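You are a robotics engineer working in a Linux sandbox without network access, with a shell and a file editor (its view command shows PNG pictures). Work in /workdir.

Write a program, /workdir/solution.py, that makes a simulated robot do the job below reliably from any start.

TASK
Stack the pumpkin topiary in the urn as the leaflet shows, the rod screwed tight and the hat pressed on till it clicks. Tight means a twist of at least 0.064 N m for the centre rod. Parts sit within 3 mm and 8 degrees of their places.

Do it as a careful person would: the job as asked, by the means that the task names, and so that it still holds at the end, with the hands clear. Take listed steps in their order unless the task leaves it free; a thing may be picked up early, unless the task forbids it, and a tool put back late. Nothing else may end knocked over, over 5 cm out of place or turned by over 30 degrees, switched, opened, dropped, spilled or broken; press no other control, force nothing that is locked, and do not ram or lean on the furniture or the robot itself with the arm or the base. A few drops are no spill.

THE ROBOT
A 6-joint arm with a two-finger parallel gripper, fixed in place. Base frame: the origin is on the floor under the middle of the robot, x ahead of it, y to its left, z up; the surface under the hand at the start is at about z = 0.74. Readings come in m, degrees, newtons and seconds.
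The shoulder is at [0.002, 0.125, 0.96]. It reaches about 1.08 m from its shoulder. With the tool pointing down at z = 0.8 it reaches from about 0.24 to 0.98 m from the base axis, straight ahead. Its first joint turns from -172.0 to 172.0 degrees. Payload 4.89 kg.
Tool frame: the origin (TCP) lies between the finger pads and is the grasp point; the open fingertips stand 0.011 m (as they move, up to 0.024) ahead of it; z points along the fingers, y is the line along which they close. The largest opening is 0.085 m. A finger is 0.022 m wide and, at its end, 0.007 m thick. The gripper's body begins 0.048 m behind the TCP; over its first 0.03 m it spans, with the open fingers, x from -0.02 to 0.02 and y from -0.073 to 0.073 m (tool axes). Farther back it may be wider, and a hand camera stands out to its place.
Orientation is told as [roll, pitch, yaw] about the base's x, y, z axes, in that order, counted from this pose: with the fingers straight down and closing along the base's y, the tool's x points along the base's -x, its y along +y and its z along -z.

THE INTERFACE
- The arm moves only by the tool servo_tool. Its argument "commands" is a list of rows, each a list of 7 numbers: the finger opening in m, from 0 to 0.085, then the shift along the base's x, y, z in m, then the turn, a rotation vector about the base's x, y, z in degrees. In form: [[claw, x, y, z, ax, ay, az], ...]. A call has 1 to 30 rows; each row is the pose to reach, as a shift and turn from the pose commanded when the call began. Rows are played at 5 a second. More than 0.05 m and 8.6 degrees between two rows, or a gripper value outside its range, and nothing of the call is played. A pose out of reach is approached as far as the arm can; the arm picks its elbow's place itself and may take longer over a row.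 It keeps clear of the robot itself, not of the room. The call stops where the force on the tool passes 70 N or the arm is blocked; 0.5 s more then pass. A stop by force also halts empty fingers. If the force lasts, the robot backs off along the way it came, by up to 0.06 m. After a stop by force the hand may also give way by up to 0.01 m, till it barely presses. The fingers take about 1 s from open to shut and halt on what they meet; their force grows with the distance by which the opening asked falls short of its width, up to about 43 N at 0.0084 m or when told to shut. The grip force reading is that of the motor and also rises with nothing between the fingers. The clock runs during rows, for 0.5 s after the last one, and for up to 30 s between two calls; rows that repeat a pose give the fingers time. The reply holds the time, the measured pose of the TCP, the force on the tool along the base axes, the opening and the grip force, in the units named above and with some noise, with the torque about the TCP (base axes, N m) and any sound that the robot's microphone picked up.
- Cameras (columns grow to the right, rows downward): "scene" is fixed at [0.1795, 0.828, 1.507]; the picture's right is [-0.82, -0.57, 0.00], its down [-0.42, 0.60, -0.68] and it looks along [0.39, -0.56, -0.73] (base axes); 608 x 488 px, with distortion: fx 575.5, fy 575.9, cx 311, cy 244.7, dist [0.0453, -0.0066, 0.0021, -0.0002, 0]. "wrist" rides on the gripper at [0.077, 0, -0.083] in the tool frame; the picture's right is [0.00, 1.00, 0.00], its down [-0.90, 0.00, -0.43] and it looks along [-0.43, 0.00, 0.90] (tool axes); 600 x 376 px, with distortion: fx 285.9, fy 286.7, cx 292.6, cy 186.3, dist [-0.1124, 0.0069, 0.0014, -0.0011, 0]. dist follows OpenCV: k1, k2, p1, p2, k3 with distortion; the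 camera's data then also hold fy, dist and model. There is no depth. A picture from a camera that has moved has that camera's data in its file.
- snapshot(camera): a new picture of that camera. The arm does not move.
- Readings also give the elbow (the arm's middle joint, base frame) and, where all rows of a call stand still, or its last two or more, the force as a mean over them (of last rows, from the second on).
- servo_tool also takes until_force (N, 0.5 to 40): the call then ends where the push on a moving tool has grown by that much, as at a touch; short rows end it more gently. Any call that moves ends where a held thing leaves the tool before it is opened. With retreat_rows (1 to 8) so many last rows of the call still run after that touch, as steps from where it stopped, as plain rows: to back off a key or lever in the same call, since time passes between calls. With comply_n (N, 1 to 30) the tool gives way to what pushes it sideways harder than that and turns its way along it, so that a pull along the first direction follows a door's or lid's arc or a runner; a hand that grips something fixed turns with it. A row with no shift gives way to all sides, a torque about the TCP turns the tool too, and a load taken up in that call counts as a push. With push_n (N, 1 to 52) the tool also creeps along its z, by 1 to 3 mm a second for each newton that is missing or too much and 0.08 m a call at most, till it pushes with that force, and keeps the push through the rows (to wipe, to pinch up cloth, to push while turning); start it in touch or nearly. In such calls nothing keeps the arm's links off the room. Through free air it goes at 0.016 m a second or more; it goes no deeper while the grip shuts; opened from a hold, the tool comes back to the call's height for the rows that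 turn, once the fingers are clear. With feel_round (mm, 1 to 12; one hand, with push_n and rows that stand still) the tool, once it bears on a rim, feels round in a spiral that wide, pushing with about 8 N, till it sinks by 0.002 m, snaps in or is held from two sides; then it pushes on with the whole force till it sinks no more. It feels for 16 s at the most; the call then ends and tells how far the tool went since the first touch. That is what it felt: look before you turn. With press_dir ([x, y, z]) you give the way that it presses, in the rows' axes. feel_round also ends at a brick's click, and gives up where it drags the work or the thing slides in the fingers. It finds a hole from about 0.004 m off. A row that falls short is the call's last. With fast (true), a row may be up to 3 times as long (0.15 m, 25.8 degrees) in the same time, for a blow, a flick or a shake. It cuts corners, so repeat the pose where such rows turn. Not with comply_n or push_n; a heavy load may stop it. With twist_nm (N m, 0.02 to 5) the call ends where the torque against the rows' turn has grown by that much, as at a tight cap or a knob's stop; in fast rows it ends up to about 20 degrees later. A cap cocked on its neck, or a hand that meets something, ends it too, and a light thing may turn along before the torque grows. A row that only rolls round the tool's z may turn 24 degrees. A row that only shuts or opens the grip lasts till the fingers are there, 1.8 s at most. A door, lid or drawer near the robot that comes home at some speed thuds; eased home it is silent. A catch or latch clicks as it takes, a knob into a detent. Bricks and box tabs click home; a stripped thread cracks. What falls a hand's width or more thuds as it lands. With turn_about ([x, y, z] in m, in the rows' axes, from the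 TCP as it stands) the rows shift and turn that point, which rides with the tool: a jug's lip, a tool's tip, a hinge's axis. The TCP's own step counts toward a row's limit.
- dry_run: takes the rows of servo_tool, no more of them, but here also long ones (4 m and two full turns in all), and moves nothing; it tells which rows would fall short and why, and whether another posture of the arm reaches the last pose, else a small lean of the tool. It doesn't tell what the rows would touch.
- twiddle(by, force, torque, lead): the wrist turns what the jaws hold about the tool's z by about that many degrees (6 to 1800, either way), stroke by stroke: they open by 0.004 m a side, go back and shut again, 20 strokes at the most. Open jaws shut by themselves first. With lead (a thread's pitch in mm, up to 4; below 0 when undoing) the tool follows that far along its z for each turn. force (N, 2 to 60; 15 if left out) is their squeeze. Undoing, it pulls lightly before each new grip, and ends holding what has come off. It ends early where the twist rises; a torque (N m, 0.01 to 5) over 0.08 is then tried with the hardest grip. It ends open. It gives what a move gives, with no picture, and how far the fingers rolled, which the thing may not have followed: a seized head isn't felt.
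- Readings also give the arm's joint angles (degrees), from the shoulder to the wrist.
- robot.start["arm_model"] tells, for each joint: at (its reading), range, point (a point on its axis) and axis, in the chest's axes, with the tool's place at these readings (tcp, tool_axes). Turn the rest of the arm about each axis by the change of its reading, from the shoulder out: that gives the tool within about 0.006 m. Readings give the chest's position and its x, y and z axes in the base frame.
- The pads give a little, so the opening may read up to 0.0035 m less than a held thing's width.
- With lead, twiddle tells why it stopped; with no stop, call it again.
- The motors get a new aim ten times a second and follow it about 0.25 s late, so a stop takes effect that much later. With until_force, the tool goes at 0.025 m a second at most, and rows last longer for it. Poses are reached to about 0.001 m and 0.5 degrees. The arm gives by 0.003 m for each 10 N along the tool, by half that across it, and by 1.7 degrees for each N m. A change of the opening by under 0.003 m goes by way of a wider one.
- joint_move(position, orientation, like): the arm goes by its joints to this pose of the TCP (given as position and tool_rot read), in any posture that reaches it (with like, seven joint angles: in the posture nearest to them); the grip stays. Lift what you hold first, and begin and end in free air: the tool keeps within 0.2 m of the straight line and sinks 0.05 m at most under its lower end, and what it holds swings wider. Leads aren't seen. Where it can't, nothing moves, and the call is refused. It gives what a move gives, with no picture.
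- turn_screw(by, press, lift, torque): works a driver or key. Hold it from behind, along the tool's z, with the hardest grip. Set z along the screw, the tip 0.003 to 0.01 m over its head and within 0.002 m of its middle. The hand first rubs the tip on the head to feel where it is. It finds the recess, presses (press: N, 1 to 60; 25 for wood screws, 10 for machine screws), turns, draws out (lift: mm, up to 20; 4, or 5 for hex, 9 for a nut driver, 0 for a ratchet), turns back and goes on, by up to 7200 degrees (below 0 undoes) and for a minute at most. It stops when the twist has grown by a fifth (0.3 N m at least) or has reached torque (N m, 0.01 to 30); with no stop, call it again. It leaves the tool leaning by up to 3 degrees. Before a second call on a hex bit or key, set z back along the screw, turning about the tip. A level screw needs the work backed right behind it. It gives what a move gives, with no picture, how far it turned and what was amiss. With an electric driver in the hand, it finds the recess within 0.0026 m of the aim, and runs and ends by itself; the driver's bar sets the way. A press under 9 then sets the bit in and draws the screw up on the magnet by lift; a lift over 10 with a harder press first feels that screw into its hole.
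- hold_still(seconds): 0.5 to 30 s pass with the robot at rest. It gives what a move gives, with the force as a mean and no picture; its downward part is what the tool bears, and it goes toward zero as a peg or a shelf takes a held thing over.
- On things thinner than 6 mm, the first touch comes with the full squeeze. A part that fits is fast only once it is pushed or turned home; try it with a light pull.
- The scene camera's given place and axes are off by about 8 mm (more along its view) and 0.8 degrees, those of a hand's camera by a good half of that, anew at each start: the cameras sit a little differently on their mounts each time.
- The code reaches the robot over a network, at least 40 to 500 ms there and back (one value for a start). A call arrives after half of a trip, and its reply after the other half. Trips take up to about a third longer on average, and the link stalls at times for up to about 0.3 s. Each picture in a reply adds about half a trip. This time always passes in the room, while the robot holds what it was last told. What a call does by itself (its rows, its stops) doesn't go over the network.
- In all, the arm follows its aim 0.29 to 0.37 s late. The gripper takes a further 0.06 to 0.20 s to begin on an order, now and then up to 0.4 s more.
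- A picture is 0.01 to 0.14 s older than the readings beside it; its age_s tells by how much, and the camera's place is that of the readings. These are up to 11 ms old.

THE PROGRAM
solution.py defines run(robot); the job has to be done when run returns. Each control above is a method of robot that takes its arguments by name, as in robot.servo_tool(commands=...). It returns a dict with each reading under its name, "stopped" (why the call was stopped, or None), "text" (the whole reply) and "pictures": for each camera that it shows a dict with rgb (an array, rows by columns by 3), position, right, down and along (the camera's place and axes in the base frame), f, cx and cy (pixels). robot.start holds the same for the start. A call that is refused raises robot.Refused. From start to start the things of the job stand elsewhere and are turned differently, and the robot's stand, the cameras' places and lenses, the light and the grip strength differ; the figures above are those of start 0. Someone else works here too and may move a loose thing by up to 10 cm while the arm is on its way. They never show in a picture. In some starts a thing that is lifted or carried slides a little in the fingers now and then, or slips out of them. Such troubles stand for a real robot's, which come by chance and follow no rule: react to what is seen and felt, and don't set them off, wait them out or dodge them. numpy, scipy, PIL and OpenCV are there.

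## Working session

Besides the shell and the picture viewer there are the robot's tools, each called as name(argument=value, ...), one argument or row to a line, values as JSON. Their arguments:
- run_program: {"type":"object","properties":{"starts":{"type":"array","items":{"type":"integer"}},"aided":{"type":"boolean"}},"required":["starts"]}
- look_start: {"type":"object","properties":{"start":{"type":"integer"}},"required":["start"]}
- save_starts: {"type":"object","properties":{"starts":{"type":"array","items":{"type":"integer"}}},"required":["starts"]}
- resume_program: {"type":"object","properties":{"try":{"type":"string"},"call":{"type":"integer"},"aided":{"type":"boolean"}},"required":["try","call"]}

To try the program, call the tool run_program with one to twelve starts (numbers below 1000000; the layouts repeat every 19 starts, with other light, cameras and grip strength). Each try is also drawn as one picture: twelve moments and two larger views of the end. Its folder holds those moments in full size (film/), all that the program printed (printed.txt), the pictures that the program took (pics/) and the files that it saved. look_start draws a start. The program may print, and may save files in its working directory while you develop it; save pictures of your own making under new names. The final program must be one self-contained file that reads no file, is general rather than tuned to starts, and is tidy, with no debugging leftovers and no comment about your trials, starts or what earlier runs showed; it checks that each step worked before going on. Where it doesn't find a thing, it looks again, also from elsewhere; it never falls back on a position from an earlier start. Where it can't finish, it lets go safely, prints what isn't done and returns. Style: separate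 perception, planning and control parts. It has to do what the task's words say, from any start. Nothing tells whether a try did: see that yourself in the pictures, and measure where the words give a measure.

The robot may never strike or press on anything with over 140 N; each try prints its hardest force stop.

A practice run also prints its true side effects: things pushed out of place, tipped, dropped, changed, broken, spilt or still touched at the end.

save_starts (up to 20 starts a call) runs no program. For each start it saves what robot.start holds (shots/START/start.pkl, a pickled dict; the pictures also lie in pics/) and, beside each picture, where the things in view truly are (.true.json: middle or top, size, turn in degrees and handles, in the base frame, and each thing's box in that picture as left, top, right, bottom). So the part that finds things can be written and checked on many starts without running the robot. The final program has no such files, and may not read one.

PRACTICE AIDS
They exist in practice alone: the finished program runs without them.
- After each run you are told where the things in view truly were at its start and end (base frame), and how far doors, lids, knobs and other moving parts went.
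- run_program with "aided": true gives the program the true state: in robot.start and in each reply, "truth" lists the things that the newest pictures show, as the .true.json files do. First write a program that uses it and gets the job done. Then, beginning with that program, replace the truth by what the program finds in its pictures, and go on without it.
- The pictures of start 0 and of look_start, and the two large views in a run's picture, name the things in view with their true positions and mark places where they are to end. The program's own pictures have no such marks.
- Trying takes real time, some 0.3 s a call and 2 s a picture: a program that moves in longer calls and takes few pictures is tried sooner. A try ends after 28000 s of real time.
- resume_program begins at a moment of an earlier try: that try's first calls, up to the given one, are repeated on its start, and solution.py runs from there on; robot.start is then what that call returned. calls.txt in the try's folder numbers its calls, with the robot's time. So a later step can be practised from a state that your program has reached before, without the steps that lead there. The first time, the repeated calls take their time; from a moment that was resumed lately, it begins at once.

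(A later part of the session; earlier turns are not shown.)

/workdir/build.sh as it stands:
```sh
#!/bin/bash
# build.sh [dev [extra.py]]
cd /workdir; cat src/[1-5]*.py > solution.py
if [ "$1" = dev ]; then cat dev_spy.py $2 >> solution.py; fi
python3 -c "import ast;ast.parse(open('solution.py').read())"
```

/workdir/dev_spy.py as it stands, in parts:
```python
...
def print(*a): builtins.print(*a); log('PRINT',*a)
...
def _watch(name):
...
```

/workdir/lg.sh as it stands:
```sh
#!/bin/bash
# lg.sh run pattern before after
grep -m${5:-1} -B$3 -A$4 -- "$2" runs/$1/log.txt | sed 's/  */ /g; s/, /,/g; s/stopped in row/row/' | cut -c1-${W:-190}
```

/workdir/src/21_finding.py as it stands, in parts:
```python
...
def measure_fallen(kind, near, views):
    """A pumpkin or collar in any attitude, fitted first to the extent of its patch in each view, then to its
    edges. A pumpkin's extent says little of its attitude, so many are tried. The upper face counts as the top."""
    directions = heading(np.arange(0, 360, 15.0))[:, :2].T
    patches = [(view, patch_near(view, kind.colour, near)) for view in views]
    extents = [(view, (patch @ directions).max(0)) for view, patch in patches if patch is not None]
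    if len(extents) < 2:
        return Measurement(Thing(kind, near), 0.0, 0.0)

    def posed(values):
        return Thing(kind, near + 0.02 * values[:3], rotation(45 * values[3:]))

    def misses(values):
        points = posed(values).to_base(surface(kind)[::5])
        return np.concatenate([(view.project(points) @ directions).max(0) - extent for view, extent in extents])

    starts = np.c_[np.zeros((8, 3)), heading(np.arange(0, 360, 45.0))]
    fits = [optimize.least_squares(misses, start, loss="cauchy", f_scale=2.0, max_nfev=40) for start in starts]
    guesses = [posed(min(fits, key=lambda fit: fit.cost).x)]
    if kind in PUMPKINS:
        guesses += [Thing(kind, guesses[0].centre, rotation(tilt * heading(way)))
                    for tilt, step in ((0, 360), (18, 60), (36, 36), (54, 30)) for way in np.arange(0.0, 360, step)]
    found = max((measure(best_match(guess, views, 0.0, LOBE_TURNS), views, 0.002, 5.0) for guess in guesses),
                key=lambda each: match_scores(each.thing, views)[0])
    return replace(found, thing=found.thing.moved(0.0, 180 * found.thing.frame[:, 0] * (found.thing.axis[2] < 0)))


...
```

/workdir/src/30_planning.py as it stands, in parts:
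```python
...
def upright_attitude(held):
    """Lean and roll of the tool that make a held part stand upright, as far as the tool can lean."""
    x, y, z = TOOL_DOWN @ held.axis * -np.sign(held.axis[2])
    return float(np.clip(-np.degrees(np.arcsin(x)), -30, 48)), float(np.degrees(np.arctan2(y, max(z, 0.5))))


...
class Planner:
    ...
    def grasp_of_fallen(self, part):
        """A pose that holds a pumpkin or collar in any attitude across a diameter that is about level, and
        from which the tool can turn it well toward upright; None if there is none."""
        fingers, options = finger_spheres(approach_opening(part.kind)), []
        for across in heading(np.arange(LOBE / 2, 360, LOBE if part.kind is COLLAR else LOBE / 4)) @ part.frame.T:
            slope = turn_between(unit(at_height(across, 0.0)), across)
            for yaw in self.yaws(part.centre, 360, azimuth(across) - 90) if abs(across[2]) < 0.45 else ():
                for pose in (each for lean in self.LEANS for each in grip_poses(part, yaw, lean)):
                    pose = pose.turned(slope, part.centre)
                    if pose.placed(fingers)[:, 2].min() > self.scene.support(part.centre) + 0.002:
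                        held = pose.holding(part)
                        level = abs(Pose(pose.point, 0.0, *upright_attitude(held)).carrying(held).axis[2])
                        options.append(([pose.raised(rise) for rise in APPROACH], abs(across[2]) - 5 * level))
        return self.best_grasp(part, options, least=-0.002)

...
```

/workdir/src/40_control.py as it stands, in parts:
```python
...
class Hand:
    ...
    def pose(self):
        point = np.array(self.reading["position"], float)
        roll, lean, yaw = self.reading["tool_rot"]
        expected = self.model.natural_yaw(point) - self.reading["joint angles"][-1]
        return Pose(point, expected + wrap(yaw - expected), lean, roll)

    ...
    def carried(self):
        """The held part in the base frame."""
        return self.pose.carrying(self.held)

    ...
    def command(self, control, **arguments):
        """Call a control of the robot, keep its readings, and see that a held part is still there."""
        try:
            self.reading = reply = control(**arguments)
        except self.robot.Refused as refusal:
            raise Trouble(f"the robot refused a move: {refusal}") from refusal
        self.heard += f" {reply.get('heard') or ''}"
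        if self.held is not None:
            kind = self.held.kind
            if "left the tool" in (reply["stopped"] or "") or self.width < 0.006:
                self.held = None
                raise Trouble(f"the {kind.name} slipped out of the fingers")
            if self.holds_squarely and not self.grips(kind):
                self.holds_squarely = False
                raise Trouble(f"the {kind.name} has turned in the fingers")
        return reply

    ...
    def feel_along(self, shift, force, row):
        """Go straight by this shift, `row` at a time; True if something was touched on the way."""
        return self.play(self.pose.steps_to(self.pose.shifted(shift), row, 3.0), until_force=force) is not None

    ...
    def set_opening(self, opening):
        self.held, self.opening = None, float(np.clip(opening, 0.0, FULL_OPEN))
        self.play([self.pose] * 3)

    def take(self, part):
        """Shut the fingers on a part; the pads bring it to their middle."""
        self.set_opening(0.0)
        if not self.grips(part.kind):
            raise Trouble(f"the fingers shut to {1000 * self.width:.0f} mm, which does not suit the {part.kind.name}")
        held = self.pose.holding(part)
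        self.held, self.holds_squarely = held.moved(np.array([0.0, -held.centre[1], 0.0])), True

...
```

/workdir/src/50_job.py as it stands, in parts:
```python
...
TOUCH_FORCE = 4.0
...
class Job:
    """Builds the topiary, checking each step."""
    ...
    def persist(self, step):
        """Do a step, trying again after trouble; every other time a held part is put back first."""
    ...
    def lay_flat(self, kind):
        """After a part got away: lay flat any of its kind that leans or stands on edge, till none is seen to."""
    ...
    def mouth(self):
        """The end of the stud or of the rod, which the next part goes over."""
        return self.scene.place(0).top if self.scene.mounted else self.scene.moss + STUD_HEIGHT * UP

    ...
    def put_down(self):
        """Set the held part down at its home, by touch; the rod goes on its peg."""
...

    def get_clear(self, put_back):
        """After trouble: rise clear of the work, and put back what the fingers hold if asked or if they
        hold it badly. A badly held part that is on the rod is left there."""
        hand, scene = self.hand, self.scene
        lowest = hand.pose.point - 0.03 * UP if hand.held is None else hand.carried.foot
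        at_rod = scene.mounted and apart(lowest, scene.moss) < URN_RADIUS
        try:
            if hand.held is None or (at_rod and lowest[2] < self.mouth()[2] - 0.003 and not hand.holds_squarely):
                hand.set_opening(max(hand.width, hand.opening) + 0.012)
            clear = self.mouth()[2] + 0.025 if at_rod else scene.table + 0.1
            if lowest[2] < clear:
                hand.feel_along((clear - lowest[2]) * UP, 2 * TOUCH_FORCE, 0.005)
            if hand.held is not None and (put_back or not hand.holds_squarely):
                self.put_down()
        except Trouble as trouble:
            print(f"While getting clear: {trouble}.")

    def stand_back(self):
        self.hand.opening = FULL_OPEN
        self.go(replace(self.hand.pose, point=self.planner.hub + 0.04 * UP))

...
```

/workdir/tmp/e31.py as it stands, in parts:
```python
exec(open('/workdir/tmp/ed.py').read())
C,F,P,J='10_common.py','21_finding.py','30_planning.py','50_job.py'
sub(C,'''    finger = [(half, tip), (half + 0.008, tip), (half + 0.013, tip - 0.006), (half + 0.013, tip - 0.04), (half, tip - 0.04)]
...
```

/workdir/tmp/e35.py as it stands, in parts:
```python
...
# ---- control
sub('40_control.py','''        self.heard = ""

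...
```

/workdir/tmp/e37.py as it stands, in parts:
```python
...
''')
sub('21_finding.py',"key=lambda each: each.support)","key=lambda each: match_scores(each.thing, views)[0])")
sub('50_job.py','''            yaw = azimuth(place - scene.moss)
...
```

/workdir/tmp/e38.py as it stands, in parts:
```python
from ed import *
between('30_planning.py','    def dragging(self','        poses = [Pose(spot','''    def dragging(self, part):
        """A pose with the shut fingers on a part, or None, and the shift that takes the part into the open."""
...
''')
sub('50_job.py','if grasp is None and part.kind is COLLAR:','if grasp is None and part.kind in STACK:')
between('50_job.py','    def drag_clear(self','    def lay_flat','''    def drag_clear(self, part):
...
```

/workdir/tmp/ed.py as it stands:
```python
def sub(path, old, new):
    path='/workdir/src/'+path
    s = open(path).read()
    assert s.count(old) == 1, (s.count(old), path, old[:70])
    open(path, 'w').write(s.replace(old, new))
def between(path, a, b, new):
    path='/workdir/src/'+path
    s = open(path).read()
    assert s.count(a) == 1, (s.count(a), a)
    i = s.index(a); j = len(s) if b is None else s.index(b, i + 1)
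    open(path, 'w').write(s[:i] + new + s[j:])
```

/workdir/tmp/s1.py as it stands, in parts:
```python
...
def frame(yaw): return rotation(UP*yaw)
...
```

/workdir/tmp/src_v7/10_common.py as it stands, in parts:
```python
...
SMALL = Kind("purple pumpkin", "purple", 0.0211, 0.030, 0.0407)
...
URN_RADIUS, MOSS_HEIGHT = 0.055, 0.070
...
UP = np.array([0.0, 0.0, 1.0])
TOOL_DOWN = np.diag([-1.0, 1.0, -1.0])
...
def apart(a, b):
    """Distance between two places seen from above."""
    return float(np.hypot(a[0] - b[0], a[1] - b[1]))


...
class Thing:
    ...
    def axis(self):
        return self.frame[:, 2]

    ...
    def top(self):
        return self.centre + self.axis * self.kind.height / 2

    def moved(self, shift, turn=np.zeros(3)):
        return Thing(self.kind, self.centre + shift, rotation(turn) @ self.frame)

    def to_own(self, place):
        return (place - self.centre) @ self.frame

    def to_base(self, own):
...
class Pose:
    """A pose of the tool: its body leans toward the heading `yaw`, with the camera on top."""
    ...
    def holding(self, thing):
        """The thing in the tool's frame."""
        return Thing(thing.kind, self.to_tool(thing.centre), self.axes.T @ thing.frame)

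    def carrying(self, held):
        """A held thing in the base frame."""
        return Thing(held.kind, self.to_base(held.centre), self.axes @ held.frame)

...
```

View /workdir/runs/053_start89/film.png

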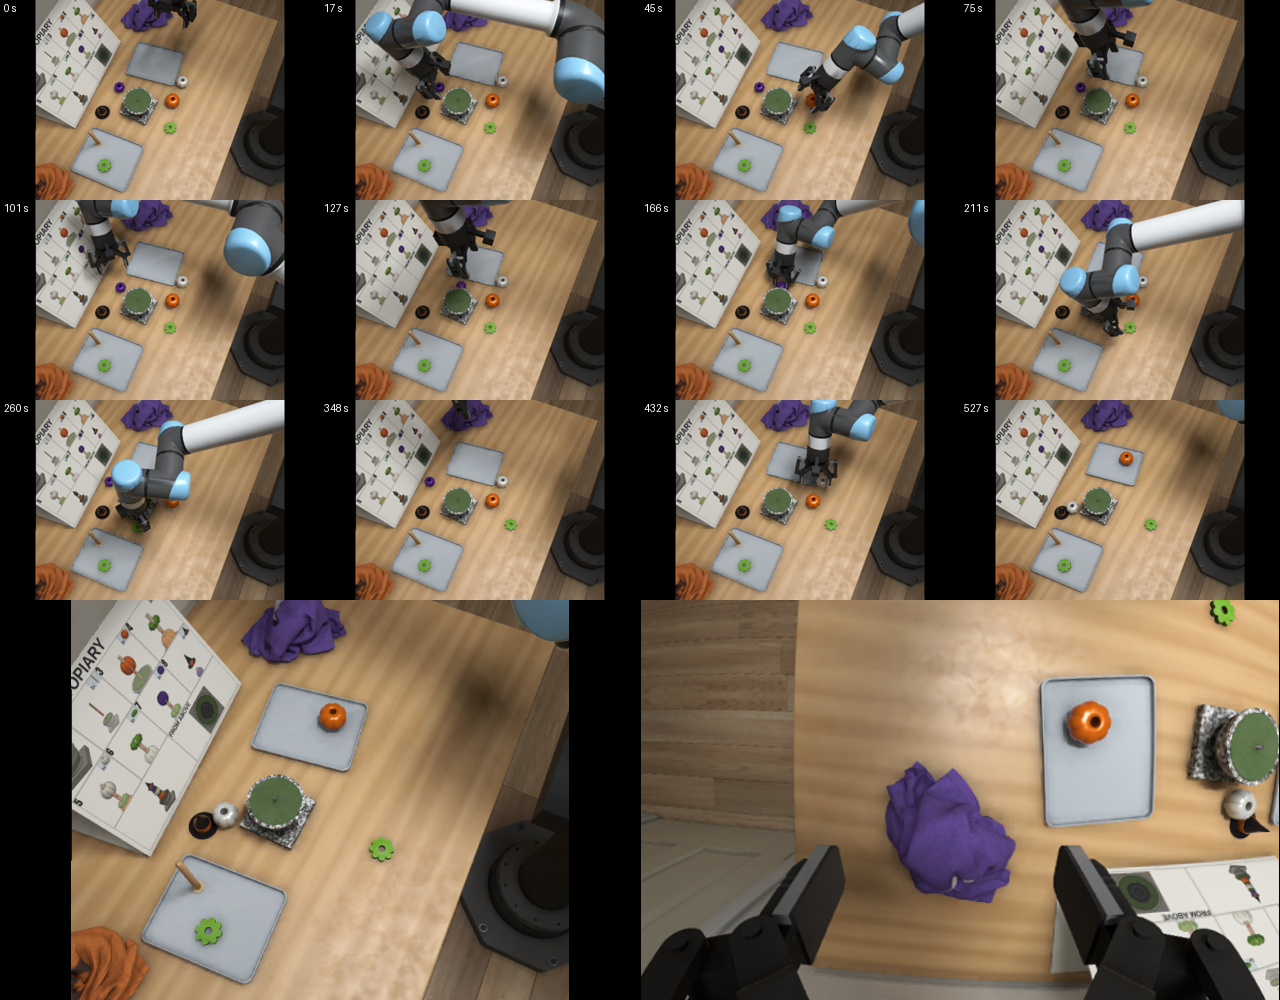

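```bash
cd /workdir && W=165 ./lg.sh 053_start90 "no room" 10 26 | grep -v "PIC" ; echo ======; W=165 ./lg.sh 053_start92 "has turned" 9 8 | grep -v PIC; grep -E "^M (measure_fallen|confirm) purple|^PRINT|^LAID|^DROPPED" runs/053_start92/log.txt | sed 's/  */ /g; s/moved \[[^]]*\]//' | cut -c1-150 | head -16
```

```text
M measure_fallen purple pumpkin [ 0.195 -0.6148 0.7655] tilt 88.8 sup 0.83 vis 1.00 moved [0. 0. 0.] err [-0. 0.2 0.5] truetilt 90 yawerr 0.0
 . 299 end 334.9 [0.201,-0.6093,0.8344] [-0.5,41.8,33.0] F [0.2,0.3,0.6] T [0.03,0.0,0.02] g 0.0571 0.0 dry2 
M confirm purple pumpkin [ 0.1948 -0.6154 0.7655] tilt 88.8 sup 0.98 vis 1.00 moved [-0.2 -0.6 0. ] err [-0.2 -0.4 0.5] truetilt 90 yawerr -0.1
 . 301 end 337.7 [0.2011,-0.6107,0.7931] [-0.4,41.9,33.0] F [-0.6,-0.3,-0.1] T [0.01,0.0,-0.02] g 0.0571 0.2 
 . 302 end 339.3 [0.2011,-0.6118,0.7848] [-0.5,41.9,33.0] F [-0.1,-0.1,-0.2] T [0.01,-0.03,-0.01] g 0.0571 0.1 
 . 303 end 341.3 [0.2012,-0.6118,0.785] [-0.5,41.9,33.0] F [0.0,0.08,0.1] T [0.0,0.0,0.0] g 0.0406 39.9 
 . 304 end 342.6 [0.2013,-0.6109,0.8446] [-0.5,41.8,33.0] F [0.3,0.2,-0.1] T [0.0,0.0,0.01] g 0.0406 39.5 foot 0.8248 
 . 305 end 343.8 [0.2013,-0.6109,0.8445] [-0.5,41.9,33.0] F [0.09,0.1,-0.01] T [0.03,-0.01,0.01] g 0.0406 39.4 foot 0.8246 
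PRINT Trying again: there is no room to put the purple pumpkin down.
 . 306 end 345.3 [0.1999,-0.6119,0.8598] [-0.5,41.9,33.0] F [0.2,1.4,0.4] T [-0.02,0.01,-0.02] g 0.0406 39.5 foot 0.8399 
PRINT While getting clear: there is no room to put the purple pumpkin down.
 . 309 end 349.7 [0.1492,-0.7375,1.0712] [0.0,15.1,-73.0] F [0.3,-0.2,-0.3] T [0.02,-0.01,0.03] g 0.0847 0.1 foot 1.0569 dry2 
 . 313 end 352.4 [0.3297,-0.6462,1.0731] [-0.2,14.8,-83.3] F [0.5,0.0,-0.7] T [0.0,0.0,-0.01] g 0.0847 0.2 foot 1.0589 dry2 
 . 317 end 355.0 [0.5167,-0.5597,1.0727] [0.2,15.0,-92.4] F [-0.2,1.1,0.1] T [0.01,-0.01,0.0] g 0.0847 0.0 foot 1.0585 dry2 
M find_patches [array([ 0.10135021,-0.67203527,0.75186035])]
M update_parts [('witch ',[0.601,-0.629]),('purple',[0.107,-0.67]),('orange',[0.175,-0.712]),('centre',[0.514,-0.735]),('leaf c',[0.438,-0.582]),('leaf c',[0.628,-0.
 . 321 end 362.8 [0.1057,-0.679,0.8491] [0.0,0.0,118.2] F [0.7,0.0,-0.2] T [0.0,0.02,0.02] g 0.0847 0.0 foot 0.8394 dry2 
 . 325 end 365.9 [0.1112,-0.6724,0.8498] [0.2,0.0,173.4] F [0.6,-0.5,-0.2] T [0.01,0.0,-0.02] g 0.0847 0.0 foot 0.8401 dry2 
 . 329 end 368.9 [0.1072,-0.6654,0.8489] [0.0,0.2,-131.7] F [0.6,0.2,-0.4] T [-0.01,-0.02,0.01] g 0.0847 0.0 foot 0.8392 dry2 
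M measure_fallen purple pumpkin [ 0.107 -0.6701 0.7591] tilt 1.3 sup 0.83 vis 1.00 moved [0. 0. 0.] err [-1. -0.1 0.1] truetilt 180 yawerr -2.3
 . 333 end 375.0 [0.148,-0.737,1.0745] [0.0,14.9,-72.9] F [0.6,-0.1,-0.6] T [0.05,0.0,-0.01] g 0.0847 0.0 foot 1.0603 dry2 
M update_parts [('purple',[0.106,-0.67]),('centre',[0.515,-0.736]),('orange',[0.175,-0.712]),('leaf c',[0.437,-0.582]),('white ',[0.121,-0.617])] known 7
LAID 4 small 90@0.765 r0.18 > 180@0.759 r0.24
CYCLE 5
 . 337 end 378.1 [0.2391,-0.7595,1.0333] [0.0,14.8,-98.9] F [-0.6,-1.1,-0.6] T [-0.03,-0.02,-0.06] g 0.0847 0.1 dry2 
 . 338 end 379.4 [0.2388,-0.7595,1.0334] [0.1,14.8,-98.8] F [-0.16,0.2,0.08] T [-0.02,-0.02,0.02] g 0.0847 0.1 
 . 341 end 381.4 [0.1488,-0.7362,1.0743] [-0.2,14.9,-73.1] F [0.2,0.9,-0.4] T [-0.01,-0.01,0.0] g 0.0847 0.1 dry2 
======
M update_parts [('orange',[0.353,-0.766]),('purple',[0.251,-0.788])] known 7
 . 43 end 49.1 [0.2465,-0.7811,0.8177] [0.1,27.0,131.3] F [-0.2,0.1,0.3] T [-0.01,0.0,-0.01] g 0.0573 0.1 dry2 
M confirm purple pumpkin [ 0.2503 -0.7895 0.7546] tilt 0.0 sup 0.70 vis 1.00 moved [-0.5 -1.4 0. ] err [-0.7 -0.5 -0.4] truetilt 0 yawerr -0.6
 . 45 end 51.8 [0.246,-0.7844,0.7783] [0.1,27.0,131.3] F [-0.2,-0.1,0.8] T [0.01,0.01,-0.01] g 0.0573 0.1 
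 . 46 end 53.4 [0.2455,-0.7834,0.7684] [0.1,27.0,131.3] F [0.6,0.6,0.2] T [0.03,0.0,-0.01] g 0.0573 0.1 
 . 47 end 55.4 [0.2456,-0.7834,0.7684] [0.1,27.0,131.3] F [-0.19,-0.06,0.03] T [0.0,-0.05,0.02] g 0.0403 28.1 
 . 48 end 56.8 [0.2451,-0.7846,0.8286] [0.1,27.0,131.3] F [-0.4,0.2,0.3] T [-0.02,0.01,-0.01] g 0.0132 1.1 foot 0.7998 
PRINT Trying again: the purple pumpkin has turned in the fingers.
 . 49 end 57.6 [0.2451,-0.7847,0.8286] [0.1,27.0,131.3] F [0.1,-0.5,-0.1] T [0.03,-0.03,-0.01] g 0.0 15.0 foot 0.7998 row 1: the held thing left the tool 
PRINT While getting clear: the purple pumpkin slipped out of the fingers.
 . 52 end 63.4 [0.117,-0.6448,1.072] [-0.1,15.1,-76.5] F [-0.3,0.4,-0.6] T [-0.01,0.0,0.0] g 0.0851 0.1 dry2 
M update_parts [('purple',[0.219,-0.752]),('leaf c',[0.505,-0.549]),('white ',[0.058,-0.517])] known 7
 . 57 end 68.0 [0.2515,-0.757,0.8454] [-0.1,25.5,-10.9] F [-0.1,0.5,0.8] T [0.01,0.01,0.03] g 0.0851 0.0 dry3 
M update_parts [('purple',[0.219,-0.751]),('orange',[0.343,-0.771])] known 7
M confirm purple pumpkin [ 0.2503 -0.7895 0.7546] tilt 0.0 sup 0.70 vis 1.00  err [-0.7 -0.5 -0.4] truetilt 0 yawerr -0.6
PRINT Trying again: the purple pumpkin has turned in the fingers.
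PRINT While getting clear: the purple pumpkin slipped out of the fingers.
M confirm purple pumpkin [ 0.2164 -0.7531 0.7546] tilt 0.0 sup 0.33 vis 1.00  err [-53.6 73.9 -0.4] truetilt 0 yawerr 9.4
PRINT Trying again: the purple pumpkin is no longer where it was.
M confirm purple pumpkin [ 0.27 -0.8269 0.7546] tilt 0.0 sup 0.78 vis 1.00  err [ 0. 0.1 -0.4] truetilt 0 yawerr 2.6
DROPPED 0 small 90@0.765 r0.13
M measure_fallen purple pumpkin [ 0.4425 -0.5935 0.7649] tilt 89.5 sup 0.74 vis 1.00  err [-0.5 0.5 -0.1] truetilt 90 yawerr -0.9
M confirm purple pumpkin [ 0.4423 -0.5937 0.7649] tilt 89.5 sup 0.72 vis 1.00  err [-0.7 0.3 -0.1] truetilt 90 yawerr -0.9
M measure_fallen purple pumpkin [ 0.3339 -0.3973 0.7551] tilt 1.2 sup 0.70 vis 1.00  err [-0.1 0.7 0.1] truetilt 0 yawerr -0.9
LAID 0 small 90@0.765 r0.13 > 0@0.755 r0.21
M confirm purple pumpkin [ 0.3344 -0.3982 0.7546] tilt 0.0 sup 0.64 vis 1.00  err [ 0.4 -0.2 -0.4] truetilt 0 yawerr 2.7
DROPPED 1 small 167@0.157 r0.61
M measure_fallen purple pumpkin [-0.0321 -0.1008 0.1605] tilt 56.1 sup 0.55 vis 1.00  err [-0.1 0.2 3.5] truetilt 167 yawerr 15.5
PRINT Trying again: the fingers cannot get at the purple pumpkin.
M measure_fallen purple pumpkin [-0.0306 -0.1014 0.162 ] tilt 81.4 sup 0.62 vis 1.00  err [ 0.4 -0.4 6. ] truetilt 171 yawerr -14.1
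```

```bash
cd /workdir && cat > tmp/e39.py <<'EOF'
from ed import *
sub('10_common.py','''    def to_own(self, place):
        return (place - self.centre) @ self.frame
''','''    def facing(self, direction):
        """A part whose two faces are alike, with the one that is toward this direction as its top."""
        return self if self.axis @ direction >= 0 else self.moved(0.0, 180 * self.frame[:, 0])

    def to_own(self, place):
        return (place - self.centre) @ self.frame
''')
sub('21_finding.py',"found.thing.moved(0.0, 180 * found.thing.frame[:, 0] * (found.thing.axis[2] < 0)))","found.thing.facing(UP))")
sub('21_finding.py',"so many are tried. The upper face counts as the top.","so many are tried.")
sub('30_planning.py',"x, y, z = TOOL_DOWN @ held.axis * -np.sign(held.axis[2])","x, y, z = TOOL_DOWN @ held.axis")
sub('30_planning.py','''                        held = pose.holding(part)
                        level = abs(Pose(pose.point, 0.0, *upright_attitude(held)).carrying(held).axis[2])
''','''                        held = pose.holding(part).facing(-UP)
                        level = Pose(pose.point, 0.0, *upright_attitude(held)).carrying(held).axis[2]
''')
sub('40_control.py',"        held = self.pose.holding(part)\n","        held = self.pose.holding(part).facing(-UP)\n")
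sub('40_control.py','''f"the {kind.name} has turned in the fingers"''','''f"the {kind.name} no longer sits in the fingers as it was taken"''')
between('50_job.py','    def get_clear(self','    def stand_back','''    def rise_clear(self):
        """Rise clear of the work, with empty fingers opened. A badly held part that is on the rod is left there."""
        hand, scene = self.hand, self.scene
        lowest = hand.pose.point - 0.03 * UP if hand.held is None else hand.carried.foot
        at_rod = scene.mounted and apart(lowest, scene.moss) < URN_RADIUS
        if hand.held is None or (at_rod and lowest[2] < self.mouth()[2] - 0.003 and not hand.holds_squarely):
            hand.set_opening(max(hand.width, hand.opening) + 0.012)
        clear = self.mouth()[2] + 0.025 if at_rod else scene.table + 0.1
        if lowest[2] < clear:
            hand.feel_along((clear - lowest[2]) * UP, 2 * TOUCH_FORCE, 0.005)

    def get_clear(self, put_back):
        """After trouble: rise, and put back what the fingers hold if asked or if they hold it badly."""
        for _ in range(2):
            try:
                self.rise_clear()
                if self.hand.held is not None and (put_back or not self.hand.holds_squarely):
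                    self.put_down()
                return
            except Trouble as trouble:
                print(f"While getting clear: {trouble}.")

''')
EOF
cd tmp && python3 e39.py && cd .. && cat > exp22.py <<'EOF'

_watch('measure_fallen'); _watch('find_patches')
def _run(robot):
    job=Job(robot); sc,hand=job.scene,job.hand
    job.persist(job.survey); job.persist(lambda: job.lay_flat(SMALL))
    print([(t['centre'],t['tilt']) for t in robot.truth if t['name'].startswith('small')])
EOF
./build.sh dev exp22.py; grep -n "" runs/053_start90/calls.txt | sed -n '268,276p' | cut -c1-120; grep -n "DROPPED 4" -B4 -A2 runs/053_start90/log.txt | cut -c1-100; W=170 ./lg.sh 048_start200 "slipped out" 3 3 3 | cut -c1-170
```

```text
268:268 297.3 s servo_tool
269:269 297.4 s dry_run
270:270 297.6 s dry_run
271:271 303.1 s servo_tool
272:272 303.3 s snapshot
273:273 304.4 s dry_run
274:274 304.5 s dry_run
275:275 305.7 s servo_tool
276:276 305.8 s snapshot
198-  . 268 end 297.3 [0.258, -0.6284, 0.9588] [-0.2, 27.1, 130.3] F [-0.09, 0.09, -0.11] T [-0.02, 
199-  . 271 end 303.1 [0.1494, -0.7389, 1.0741] [0.1, 15.2, -72.8] F [-0.6, -0.4, -0.2] T [-0.03, -0
200-  # 272 PIC 57 wrist end
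201-M update_parts [('centre', [0.515, -0.735]), ('leaf c', [0.438, -0.582]), ('orange', [0.175, -0.
202:DROPPED 4 small 90@0.765 r0.18
203-  . 275 end 305.7 [0.1478, -0.7368, 1.0732] [-0.1, 14.7, -73.0] F [0.2, 0.0, -0.4] T [-0.03, -0.
204-  # 276 PIC 58 wrist end
 . 233 fetch.pick 476.1 [0.4157,0.2543,0.8281] [0.1,27.0,68.7] F [0.3,0.5,0.0] T [0.0,0.02,-0.02] g 0.0402 40.5 foot 0.7989 
 . 234 pick.load 477.5 [0.4157,0.2543,0.8279] [0.1,27.0,68.7] F [-0.19,-0.22,0.0] T [0.0,0.02,0.02] g 0.0402 40.6 foot 0.7987 
 . 238 carry_to_urn 480.6 [0.5183,0.353,0.9371] [0.0,26.9,82.2] F [-1.1,-0.1,0.3] T [-0.01,-0.02,0.01] g 0.0001 31.7 foot 0.9079 dry3 row 8: the held thing left the tool 
PRINT Trying again: the purple pumpkin slipped out of the fingers.
 . 239 get_clear.set_opening 482.3 [0.5181,0.3526,0.9373] [0.0,26.9,82.1] F [-0.21,-0.21,0.07] T [0.03,0.0,0.03] g 0.0117 0.0 
 . 242 is_on_stack 484.6 [0.5642,0.306,1.0091] [0.1,25.6,82.2] F [0.3,0.5,-0.3] T [0.0,0.03,0.04] g 0.0117 0.0 dry2 
 # 243 PIC 40 wrist is_on_stack
--
 . 345 get_clear.feel_along 612.2 [0.5652,0.2751,0.9967] [4.3,25.0,132.9] F [0.5,0.4,1.0] T [0.01,0.0,0.02] g 0.0358 41.3 foot 0.9705 
 . 348 get_clear.put_down 615.9 [0.451,0.3097,0.8137] [6.7,25.9,156.5] F [0.0,-0.1,-0.4] T [0.0,-0.01,0.01] g 0.0358 40.9 foot 0.7877 dry2 
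 . 349 put_down.feel_along 620.5 [0.4527,0.31,0.7678] [6.8,25.9,156.5] F [-0.8,0.3,1.1] T [0.0,-0.03,-0.02] g 0.0299 40.6 foot 0.7418 row 19: TOUCH 
PRINT While getting clear: the purple pumpkin slipped out of the fingers.
 . 352 is_on_stack 623.9 [0.5276,0.2872,1.007] [0.0,25.7,156.8] F [-0.5,-0.8,-0.4] T [0.03,-0.03,0.02] g 0.0299 40.8 dry2 
 # 353 PIC 48 wrist is_on_stack
M moss [0.56050738 0.27351698 0.80968552] [-0. -0.1 0. ] err [-0.5 0.5 28.7] truetilt 0 yawerr 14.0
```

resume_program(
  try="053_start90",
  call=272,
  aided=true,
)

```text
start 90: the program ran to its end; ended at 428 s after 99 calls; force stops 0; side effects: none; picture: runs/054_start90/film.png
truly, at the start (base frame, m): granite urn middle [0.349, -0.701, 0.781], turned -166.0 degrees; large bored pumpkin middle [0.18, -0.71, 0.764], turned 153.0 degrees; leaf collar middle [0.629, -0.541, 0.744], turned 111.0 degrees; medium bored pumpkin middle [0.122, -0.61, 0.761], turned -136.0 degrees; leaf collar middle [0.519, -0.487, 0.744], turned -160.0 degrees; small bored pumpkin middle [0.327, -0.509, 0.755], turned 54.0 degrees; centre rod middle [0.515, -0.735, 0.814], turned -180.0 degrees; witch hat middle [0.601, -0.629, 0.772], turned 21.0 degrees
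truly, at the end (base frame, m): granite urn middle [0.349, -0.701, 0.781], turned -166.0 degrees; large bored pumpkin middle [0.175, -0.712, 0.764], turned 152.0 degrees; leaf collar middle [0.629, -0.541, 0.744], turned 111.0 degrees; medium bored pumpkin middle [0.122, -0.61, 0.761], turned -136.0 degrees; leaf collar middle [0.438, -0.582, 0.744], turned 156.0 degrees; small bored pumpkin middle [0.34, -0.494, 0.755], turned 36.0 degrees; centre rod middle [0.515, -0.735, 0.814], turned 180.0 degrees; witch hat middle [0.601, -0.629, 0.772], turned 21.0 degrees; pumpkin tray middle [0.17, -0.68, 0.746], turned 180.0 degrees; trimming tray middle [0.55, -0.68, 0.752], turned 180.0 degrees; topiary leaflet middle [0.311, -0.949, 0.873], turned -178.0 degrees
[([0.34, -0.494, 0.755], 0)]
```

```bash
cd /workdir && ./build.sh && python3 tmp/lint.py; rm -rf tmp/src_v8; cp -r src tmp/src_v8; cp solution.py tmp/solution_v8.py; echo "_watch('measure_fallen')" > tmp/w.py; ./build.sh dev tmp/w.py
```

```text
long measure 44
long path 35
once: []
undefined: set()
1994
```

run_program(
  starts=[200,204,206,61,5,9,40,53,95,96,97,98],
  aided=true,
)

```text
start 200: the program ran to its end; ended at 547 s after 291 calls; force stops 0; side effects: none; picture: runs/055_start200/film.png
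truly, at the start (base frame, m): granite urn middle [0.561, 0.273, 0.781], turned -149.0 degrees; large bored pumpkin middle [0.713, 0.157, 0.76], turned -95.0 degrees; leaf collar middle [0.544, 0.411, 0.748], turned -112.0 degrees; medium bored pumpkin middle [0.559, 0.076, 0.761], turned -38.0 degrees; leaf collar middle [0.702, 0.314, 0.744], turned -88.0 degrees; small bored pumpkin middle [0.412, 0.247, 0.755], turned -31.0 degrees; centre rod middle [0.635, 0.415, 0.814], turned -90.0 degrees; witch hat middle [0.478, 0.598, 0.768], turned -3.0 degrees; pumpkin tray middle [0.58, 0.07, 0.746], turned -90.0 degrees; purple t-shirt middle [0.732, -0.155, 0.776], its own corners (two of the hem, then the upper outer ends) [[0.732, -0.075, 0.742], [0.743, -0.147, 0.742], [0.64, -0.202, 0.741], [0.815, -0.1, 0.741]], the middle of its top edge [0.719, -0.237, 0.745], 19% lying open; topiary leaflet middle [0.863, 0.238, 0.873], turned -90.0 degrees
truly, at the end (base frame, m): granite urn middle [0.56, 0.273, 0.781], turned -149.0 degrees; large bored pumpkin middle [0.56, 0.273, 0.83], turned -105.0 degrees; leaf collar middle [0.56, 0.272, 0.854], turned -105.0 degrees; medium bored pumpkin middle [0.56, 0.273, 0.876], turned -61.0 degrees; leaf collar middle [0.56, 0.273, 0.898], turned -106.0 degrees; witch hat middle [0.56, 0.273, 0.962], turned -3.0 degrees; pumpkin tray middle [0.58, 0.07, 0.746], turned -90.0 degrees
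Done: the rod is tight, all parts are stacked on it, and the hat has clicked.

start 204: the program ran to its end; ended at 580 s after 307 calls; force stops 0; side effects: none; picture: runs/055_start204/film.png
truly, at the start (base frame, m): granite urn middle [0.349, -0.701, 0.781], turned -166.0 degrees; large bored pumpkin middle [0.18, -0.71, 0.764], turned 153.0 degrees; leaf collar middle [0.629, -0.541, 0.744], turned 111.0 degrees; medium bored pumpkin middle [0.122, -0.61, 0.761], turned -136.0 degrees; leaf collar middle [0.519, -0.487, 0.744], turned -160.0 degrees; small bored pumpkin middle [0.327, -0.509, 0.755], turned 54.0 degrees; centre rod middle [0.515, -0.735, 0.814], turned -180.0 degrees; witch hat middle [0.601, -0.629, 0.772], turned 21.0 degrees
truly, at the end (base frame, m): granite urn middle [0.349, -0.701, 0.781], turned -166.0 degrees; large bored pumpkin middle [0.349, -0.702, 0.83], turned 101.0 degrees; leaf collar middle [0.349, -0.701, 0.898], turned 101.0 degrees; medium bored pumpkin middle [0.349, -0.702, 0.876], turned -78.0 degrees; leaf collar middle [0.349, -0.7, 0.854], turned -168.0 degrees; small bored pumpkin middle [0.348, -0.701, 0.918], turned -34.0 degrees; witch hat middle [0.349, -0.701, 0.962], turned 21.0 degrees
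Done: the rod is tight, all parts are stacked on it, and the hat has clicked.

start 206: the program ran to its end; ended at 701 s after 357 calls; force stops 0; side effects: none; picture: runs/055_start206/film.png
truly, at the start (base frame, m): granite urn middle [0.315, -0.605, 0.781], turned 101.0 degrees; large bored pumpkin middle [0.352, -0.766, 0.76], turned -117.0 degrees; leaf collar middle [0.489, -0.831, 0.744], turned -54.0 degrees; medium bored pumpkin middle [0.058, -0.516, 0.757], turned -179.0 degrees; leaf collar middle [0.504, -0.549, 0.744], turned -39.0 degrees; small bored pumpkin middle [0.251, -0.789, 0.755], turned -103.0 degrees; centre rod middle [0.465, -0.735, 0.814], turned -180.0 degrees; witch hat middle [0.629, -0.67, 0.768], turned -86.0 degrees
truly, at the end (base frame, m): granite urn middle [0.315, -0.605, 0.781], turned 101.0 degrees; large bored pumpkin middle [0.315, -0.606, 0.83], turned -124.0 degrees; leaf collar middle [0.314, -0.605, 0.898], turned -36.0 degrees; medium bored pumpkin middle [0.314, -0.606, 0.876], turned 55.0 degrees; leaf collar middle [0.314, -0.606, 0.854], turned -35.0 degrees; small bored pumpkin middle [0.315, -0.606, 0.918], turned -80.0 degrees; witch hat middle [0.315, -0.605, 0.962], turned -86.0 degrees
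Trying again: the white pumpkin slipped out of the fingers.
Done: the rod is tight, all parts are stacked on it, and the hat has clicked.

start 61: the program ran to its end; ended at 503 s after 285 calls; force stops 0; side effects: none; picture: runs/055_start61/film.png
truly, at the start (base frame, m): granite urn middle [0.807, 0.121, 0.781], turned -171.0 degrees; large bored pumpkin middle [1.05, 0.027, 0.76], turned 169.0 degrees; leaf collar middle [0.642, 0.01, 0.744], turned 40.0 degrees; medium bored pumpkin middle [0.979, -0.034, 0.761], turned -6.0 degrees; leaf collar middle [0.7, -0.045, 0.744], turned 20.0 degrees; small bored pumpkin middle [0.808, -0.135, 0.755], turned -67.0 degrees; centre rod middle [0.721, 0.247, 0.814], turned -45.0 degrees; witch hat middle [0.602, 0.249, 0.772], turned 57.0 degrees; orange t-shirt middle [0.604, 0.497, 0.776], its own corners (two of the hem, then the upper outer ends) [[0.659, 0.44, 0.742], [0.601, 0.484, 0.742], [0.635, 0.596, 0.741], [0.583, 0.4, 0.741]], the middle of its top edge [0.554, 0.564, 0.745], 20% lying open
truly, at the end (base frame, m): granite urn middle [0.807, 0.121, 0.781], turned -171.0 degrees; large bored pumpkin middle [0.807, 0.12, 0.83], turned -173.0 degrees; leaf collar middle [0.808, 0.121, 0.898], turned 53.0 degrees; medium bored pumpkin middle [0.807, 0.12, 0.876], turned 8.0 degrees; leaf collar middle [0.807, 0.121, 0.854], turned 7.0 degrees; small bored pumpkin middle [0.808, 0.121, 0.918], turned -83.0 degrees; witch hat middle [0.807, 0.121, 0.962], turned 61.0 degrees; trimming tray middle [0.658, 0.234, 0.752], turned -45.0 degrees
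Done: the rod is tight, all parts are stacked on it, and the hat has clicked.

start 5: the program ran to its end; ended at 558 s after 288 calls; force stops 0; side effects: none; picture: runs/055_start5/film.png
truly, at the start (base frame, m): granite urn middle [0.352, -0.608, 0.781], turned -178.0 degrees; large bored pumpkin middle [0.326, -0.435, 0.76], turned 129.0 degrees; leaf collar middle [0.55, -0.764, 0.744], turned -179.0 degrees; medium bored pumpkin middle [0.209, -0.583, 0.761], turned -23.0 degrees; leaf collar middle [0.437, -0.505, 0.744], turned -102.0 degrees; small bored pumpkin middle [0.165, -0.704, 0.759], turned 30.0 degrees; centre rod middle [0.53, -0.672, 0.814], turned 175.0 degrees; witch hat middle [0.415, -0.756, 0.768], turned 124.0 degrees
truly, at the end (base frame, m): granite urn middle [0.352, -0.608, 0.781], turned -178.0 degrees; large bored pumpkin middle [0.352, -0.607, 0.83], turned 139.0 degrees; leaf collar middle [0.352, -0.608, 0.898], turned -175.0 degrees; medium bored pumpkin middle [0.351, -0.607, 0.876], turned -40.0 degrees; leaf collar middle [0.352, -0.607, 0.854], turned -85.0 degrees; small bored pumpkin middle [0.351, -0.607, 0.918], turned 95.0 degrees; witch hat middle [0.352, -0.608, 0.962], turned 124.0 degrees
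Done: the rod is tight, all parts are stacked on it, and the hat has clicked.

start 9: the program ran to its end; ended at 559 s after 289 calls; force stops 0; side effects: none; picture: runs/055_start9/film.png
truly, at the start (base frame, m): granite urn middle [0.38, -0.617, 0.781], turned 176.0 degrees; large bored pumpkin middle [0.286, -0.45, 0.76], turned -131.0 degrees; leaf collar middle [0.381, -0.466, 0.744], turned -87.0 degrees; medium bored pumpkin middle [0.326, -0.763, 0.757], turned 69.0 degrees; leaf collar middle [0.567, -0.632, 0.748], turned -109.0 degrees; small bored pumpkin middle [0.149, -0.501, 0.755], turned 169.0 degrees; centre rod middle [0.521, -0.68, 0.814], turned 179.0 degrees; witch hat middle [0.467, -0.775, 0.768], turned 110.0 degrees
truly, at the end (base frame, m): granite urn middle [0.38, -0.617, 0.781], turned 176.0 degrees; large bored pumpkin middle [0.381, -0.616, 0.83], turned 174.0 degrees; leaf collar middle [0.38, -0.617, 0.854], turned -96.0 degrees; medium bored pumpkin middle [0.38, -0.617, 0.876], turned 84.0 degrees; leaf collar middle [0.38, -0.617, 0.898], turned -96.0 degrees; witch hat middle [0.38, -0.617, 0.962], turned 110.0 degrees
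Done: the rod is tight, all parts are stacked on it, and the hat has clicked.

start 40: the program ran to its end; ended at 523 s after 667 calls; force stops 0; side effects: none; picture: runs/055_start40/film.png
truly, at the start (base frame, m): granite urn middle [0.221, -0.591, 0.781], turned 179.0 degrees; large bored pumpkin middle [0.01, -0.422, 0.76], turned -150.0 degrees; leaf collar middle [0.508, -0.541, 0.744], turned -100.0 degrees; medium bored pumpkin middle [0.154, -0.755, 0.757], turned 117.0 degrees; leaf collar middle [0.268, -0.736, 0.744], turned 67.0 degrees; small bored pumpkin middle [-0.121, -0.51, 0.755], turned 46.0 degrees; centre rod middle [0.365, -0.685, 0.814], turned -180.0 degrees; witch hat middle [0.397, -0.609, 0.772], turned 33.0 degrees; pumpkin tray middle [0.009, -0.637, 0.746], turned 178.0 degrees
truly, at the end (base frame, m): granite urn middle [0.221, -0.591, 0.781], turned 179.0 degrees; large bored pumpkin middle [0.221, -0.591, 0.83], turned -137.0 degrees; leaf collar middle [0.221, -0.591, 0.898], turned -93.0 degrees; medium bored pumpkin middle [0.22, -0.591, 0.876], turned 133.0 degrees; leaf collar middle [0.221, -0.591, 0.854], turned 87.0 degrees; small bored pumpkin middle [0.221, -0.59, 0.918], turned 42.0 degrees; witch hat middle [0.221, -0.591, 0.962], turned 30.0 degrees; trimming tray middle [0.399, -0.631, 0.752], turned 180.0 degrees
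Trying again: the arm did not get to where it was sent.
Done: the rod is tight, all parts are stacked on it, and the hat has clicked.

start 53: the program ran to its end; ended at 607 s after 305 calls; force stops 0; side effects: none; picture: runs/055_start53/film.png
truly, at the start (base frame, m): granite urn middle [0.582, 0.342, 0.781], turned -169.0 degrees; large bored pumpkin middle [0.463, 0.281, 0.76], turned -68.0 degrees; leaf collar middle [0.46, 0.705, 0.744], turned 28.0 degrees; medium bored pumpkin middle [0.643, 0.143, 0.761], turned 76.0 degrees; leaf collar middle [0.461, 0.383, 0.744], turned -115.0 degrees; small bored pumpkin middle [0.692, 0.394, 0.755], turned 101.0 degrees; centre rod middle [0.637, 0.51, 0.814], turned -86.0 degrees; witch hat middle [0.517, 0.577, 0.772], turned -119.0 degrees
truly, at the end (base frame, m): granite urn middle [0.582, 0.342, 0.781], turned -169.0 degrees; large bored pumpkin middle [0.582, 0.342, 0.83], turned -80.0 degrees; leaf collar middle [0.582, 0.342, 0.898], turned 10.0 degrees; medium bored pumpkin middle [0.582, 0.343, 0.876], turned 100.0 degrees; leaf collar middle [0.581, 0.342, 0.854], turned -125.0 degrees; small bored pumpkin middle [0.583, 0.342, 0.918], turned 100.0 degrees; witch hat middle [0.582, 0.342, 0.962], turned -120.0 degrees; pumpkin tray middle [0.577, 0.141, 0.746], turned -93.0 degrees
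Trying again: the orange pumpkin is no longer where it was.
Done: the rod is tight, all parts are stacked on it, and the hat has clicked.

start 95: the program ran to its end; ended at 524 s after 286 calls; force stops 0; side effects: none; picture: runs/055_start95/film.png
truly, at the start (base frame, m): granite urn middle [0.598, 0.269, 0.781], turned 44.0 degrees; large bored pumpkin middle [0.387, 0.292, 0.76], turned 104.0 degrees; leaf collar middle [0.535, 0.599, 0.744], turned -42.0 degrees; medium bored pumpkin middle [0.559, 0.11, 0.761], turned -59.0 degrees; leaf collar middle [0.616, 0.473, 0.748], turned 74.0 degrees; small bored pumpkin middle [0.661, 0.119, 0.759], turned 178.0 degrees; centre rod middle [0.635, 0.415, 0.814], turned -90.0 degrees; witch hat middle [0.401, 0.508, 0.768], turned 54.0 degrees; trimming tray middle [0.58, 0.45, 0.752], turned -90.0 degrees; pumpkin tray middle [0.593, 0.073, 0.746], turned -93.0 degrees; topiary leaflet middle [0.854, 0.255, 0.873], turned -86.0 degrees
truly, at the end (base frame, m): granite urn middle [0.598, 0.269, 0.781], turned 44.0 degrees; large bored pumpkin middle [0.599, 0.269, 0.83], turned 87.0 degrees; leaf collar middle [0.599, 0.269, 0.898], turned -47.0 degrees; medium bored pumpkin middle [0.598, 0.269, 0.876], turned -47.0 degrees; leaf collar middle [0.598, 0.269, 0.854], turned 88.0 degrees; small bored pumpkin middle [0.598, 0.269, 0.918], turned 177.0 degrees; witch hat middle [0.598, 0.269, 0.962], turned 54.0 degrees; pumpkin tray middle [0.593, 0.073, 0.746], turned -93.0 degrees
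Done: the rod is tight, all parts are stacked on it, and the hat has clicked.

start 96: the program ran to its end; ended at 534 s after 288 calls; force stops 0; side effects: none; picture: runs/055_start96/film.png
truly, at the start (base frame, m): granite urn middle [0.249, -0.553, 0.781], turned -60.0 degrees; large bored pumpkin middle [0.122, -0.604, 0.764], turned -82.0 degrees; leaf collar middle [0.315, -0.724, 0.744], turned 64.0 degrees; medium bored pumpkin middle [-0.076, -0.597, 0.757], turned -6.0 degrees; leaf collar middle [0.434, -0.661, 0.748], turned 47.0 degrees; small bored pumpkin middle [0.132, -0.722, 0.759], turned 113.0 degrees; centre rod middle [0.415, -0.735, 0.814], turned -180.0 degrees; witch hat middle [0.222, -0.786, 0.768], turned -56.0 degrees; pumpkin tray middle [0.07, -0.68, 0.746], turned -180.0 degrees; topiary leaflet middle [0.217, -0.951, 0.873], turned -178.0 degrees; purple t-shirt middle [-0.155, -0.832, 0.776], its own corners (two of the hem, then the upper outer ends) [[-0.075, -0.832, 0.742], [-0.148, -0.843, 0.742], [-0.202, -0.74, 0.741], [-0.1, -0.915, 0.741]], the middle of its top edge [-0.237, -0.819, 0.745], 19% lying open
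truly, at the end (base frame, m): granite urn middle [0.249, -0.553, 0.781], turned -60.0 degrees; large bored pumpkin middle [0.249, -0.553, 0.83], turned -62.0 degrees; leaf collar middle [0.25, -0.553, 0.854], turned 73.0 degrees; medium bored pumpkin middle [0.248, -0.553, 0.876], turned -17.0 degrees; leaf collar middle [0.249, -0.552, 0.898], turned 28.0 degrees; small bored pumpkin middle [0.248, -0.553, 0.918], turned 118.0 degrees; witch hat middle [0.249, -0.553, 0.962], turned -60.0 degrees
Done: the rod is tight, all parts are stacked on it, and the hat has clicked.

start 97: the program ran to its end; ended at 606 s after 722 calls; force stops 0; side effects: none; picture: runs/055_start97/film.png
truly, at the start (base frame, m): granite urn middle [0.221, -0.591, 0.781], turned 179.0 degrees; large bored pumpkin middle [0.01, -0.422, 0.76], turned -150.0 degrees; leaf collar middle [0.508, -0.541, 0.744], turned -100.0 degrees; medium bored pumpkin middle [0.154, -0.755, 0.757], turned 117.0 degrees; leaf collar middle [0.268, -0.736, 0.744], turned 67.0 degrees; small bored pumpkin middle [-0.121, -0.51, 0.755], turned 46.0 degrees; centre rod middle [0.365, -0.685, 0.814], turned -180.0 degrees; witch hat middle [0.397, -0.609, 0.772], turned 33.0 degrees
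truly, at the end (base frame, m): granite urn middle [0.221, -0.591, 0.781], turned 179.0 degrees; large bored pumpkin middle [0.22, -0.591, 0.83], turned -92.0 degrees; leaf collar middle [0.221, -0.591, 0.898], turned -93.0 degrees; medium bored pumpkin middle [0.22, -0.591, 0.876], turned 132.0 degrees; leaf collar middle [0.221, -0.591, 0.854], turned 88.0 degrees; small bored pumpkin middle [0.221, -0.592, 0.918], turned 43.0 degrees; witch hat middle [0.221, -0.591, 0.962], turned 32.0 degrees; trimming tray middle [0.4, -0.63, 0.752], turned -180.0 degrees
Trying again: the orange pumpkin slipped out of the fingers.
Done: the rod is tight, all parts are stacked on it, and the hat has clicked.

start 98: the program ran to its end; ended at 546 s after 298 calls; force stops 0; side effects: none; picture: runs/055_start98/film.png
truly, at the start (base frame, m): granite urn middle [0.308, -0.552, 0.781], turned -119.0 degrees; large bored pumpkin middle [0.125, -0.824, 0.76], turned -125.0 degrees; leaf collar middle [0.328, -0.812, 0.744], turned 176.0 degrees; medium bored pumpkin middle [0.108, -0.435, 0.757], turned -63.0 degrees; leaf collar middle [0.285, -0.667, 0.744], turned 91.0 degrees; small bored pumpkin middle [0.25, -0.809, 0.755], turned 68.0 degrees; centre rod middle [0.456, -0.729, 0.814], turned 173.0 degrees; witch hat middle [0.477, -0.63, 0.772], turned -151.0 degrees
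truly, at the end (base frame, m): granite urn middle [0.308, -0.552, 0.781], turned -119.0 degrees; large bored pumpkin middle [0.308, -0.552, 0.83], turned -121.0 degrees; leaf collar middle [0.307, -0.552, 0.898], turned -166.0 degrees; medium bored pumpkin middle [0.308, -0.553, 0.876], turned -76.0 degrees; leaf collar middle [0.308, -0.551, 0.854], turned 104.0 degrees; witch hat middle [0.308, -0.552, 0.962], turned -151.0 degrees
Done: the rod is tight, all parts are stacked on it, and the hat has clicked.
```

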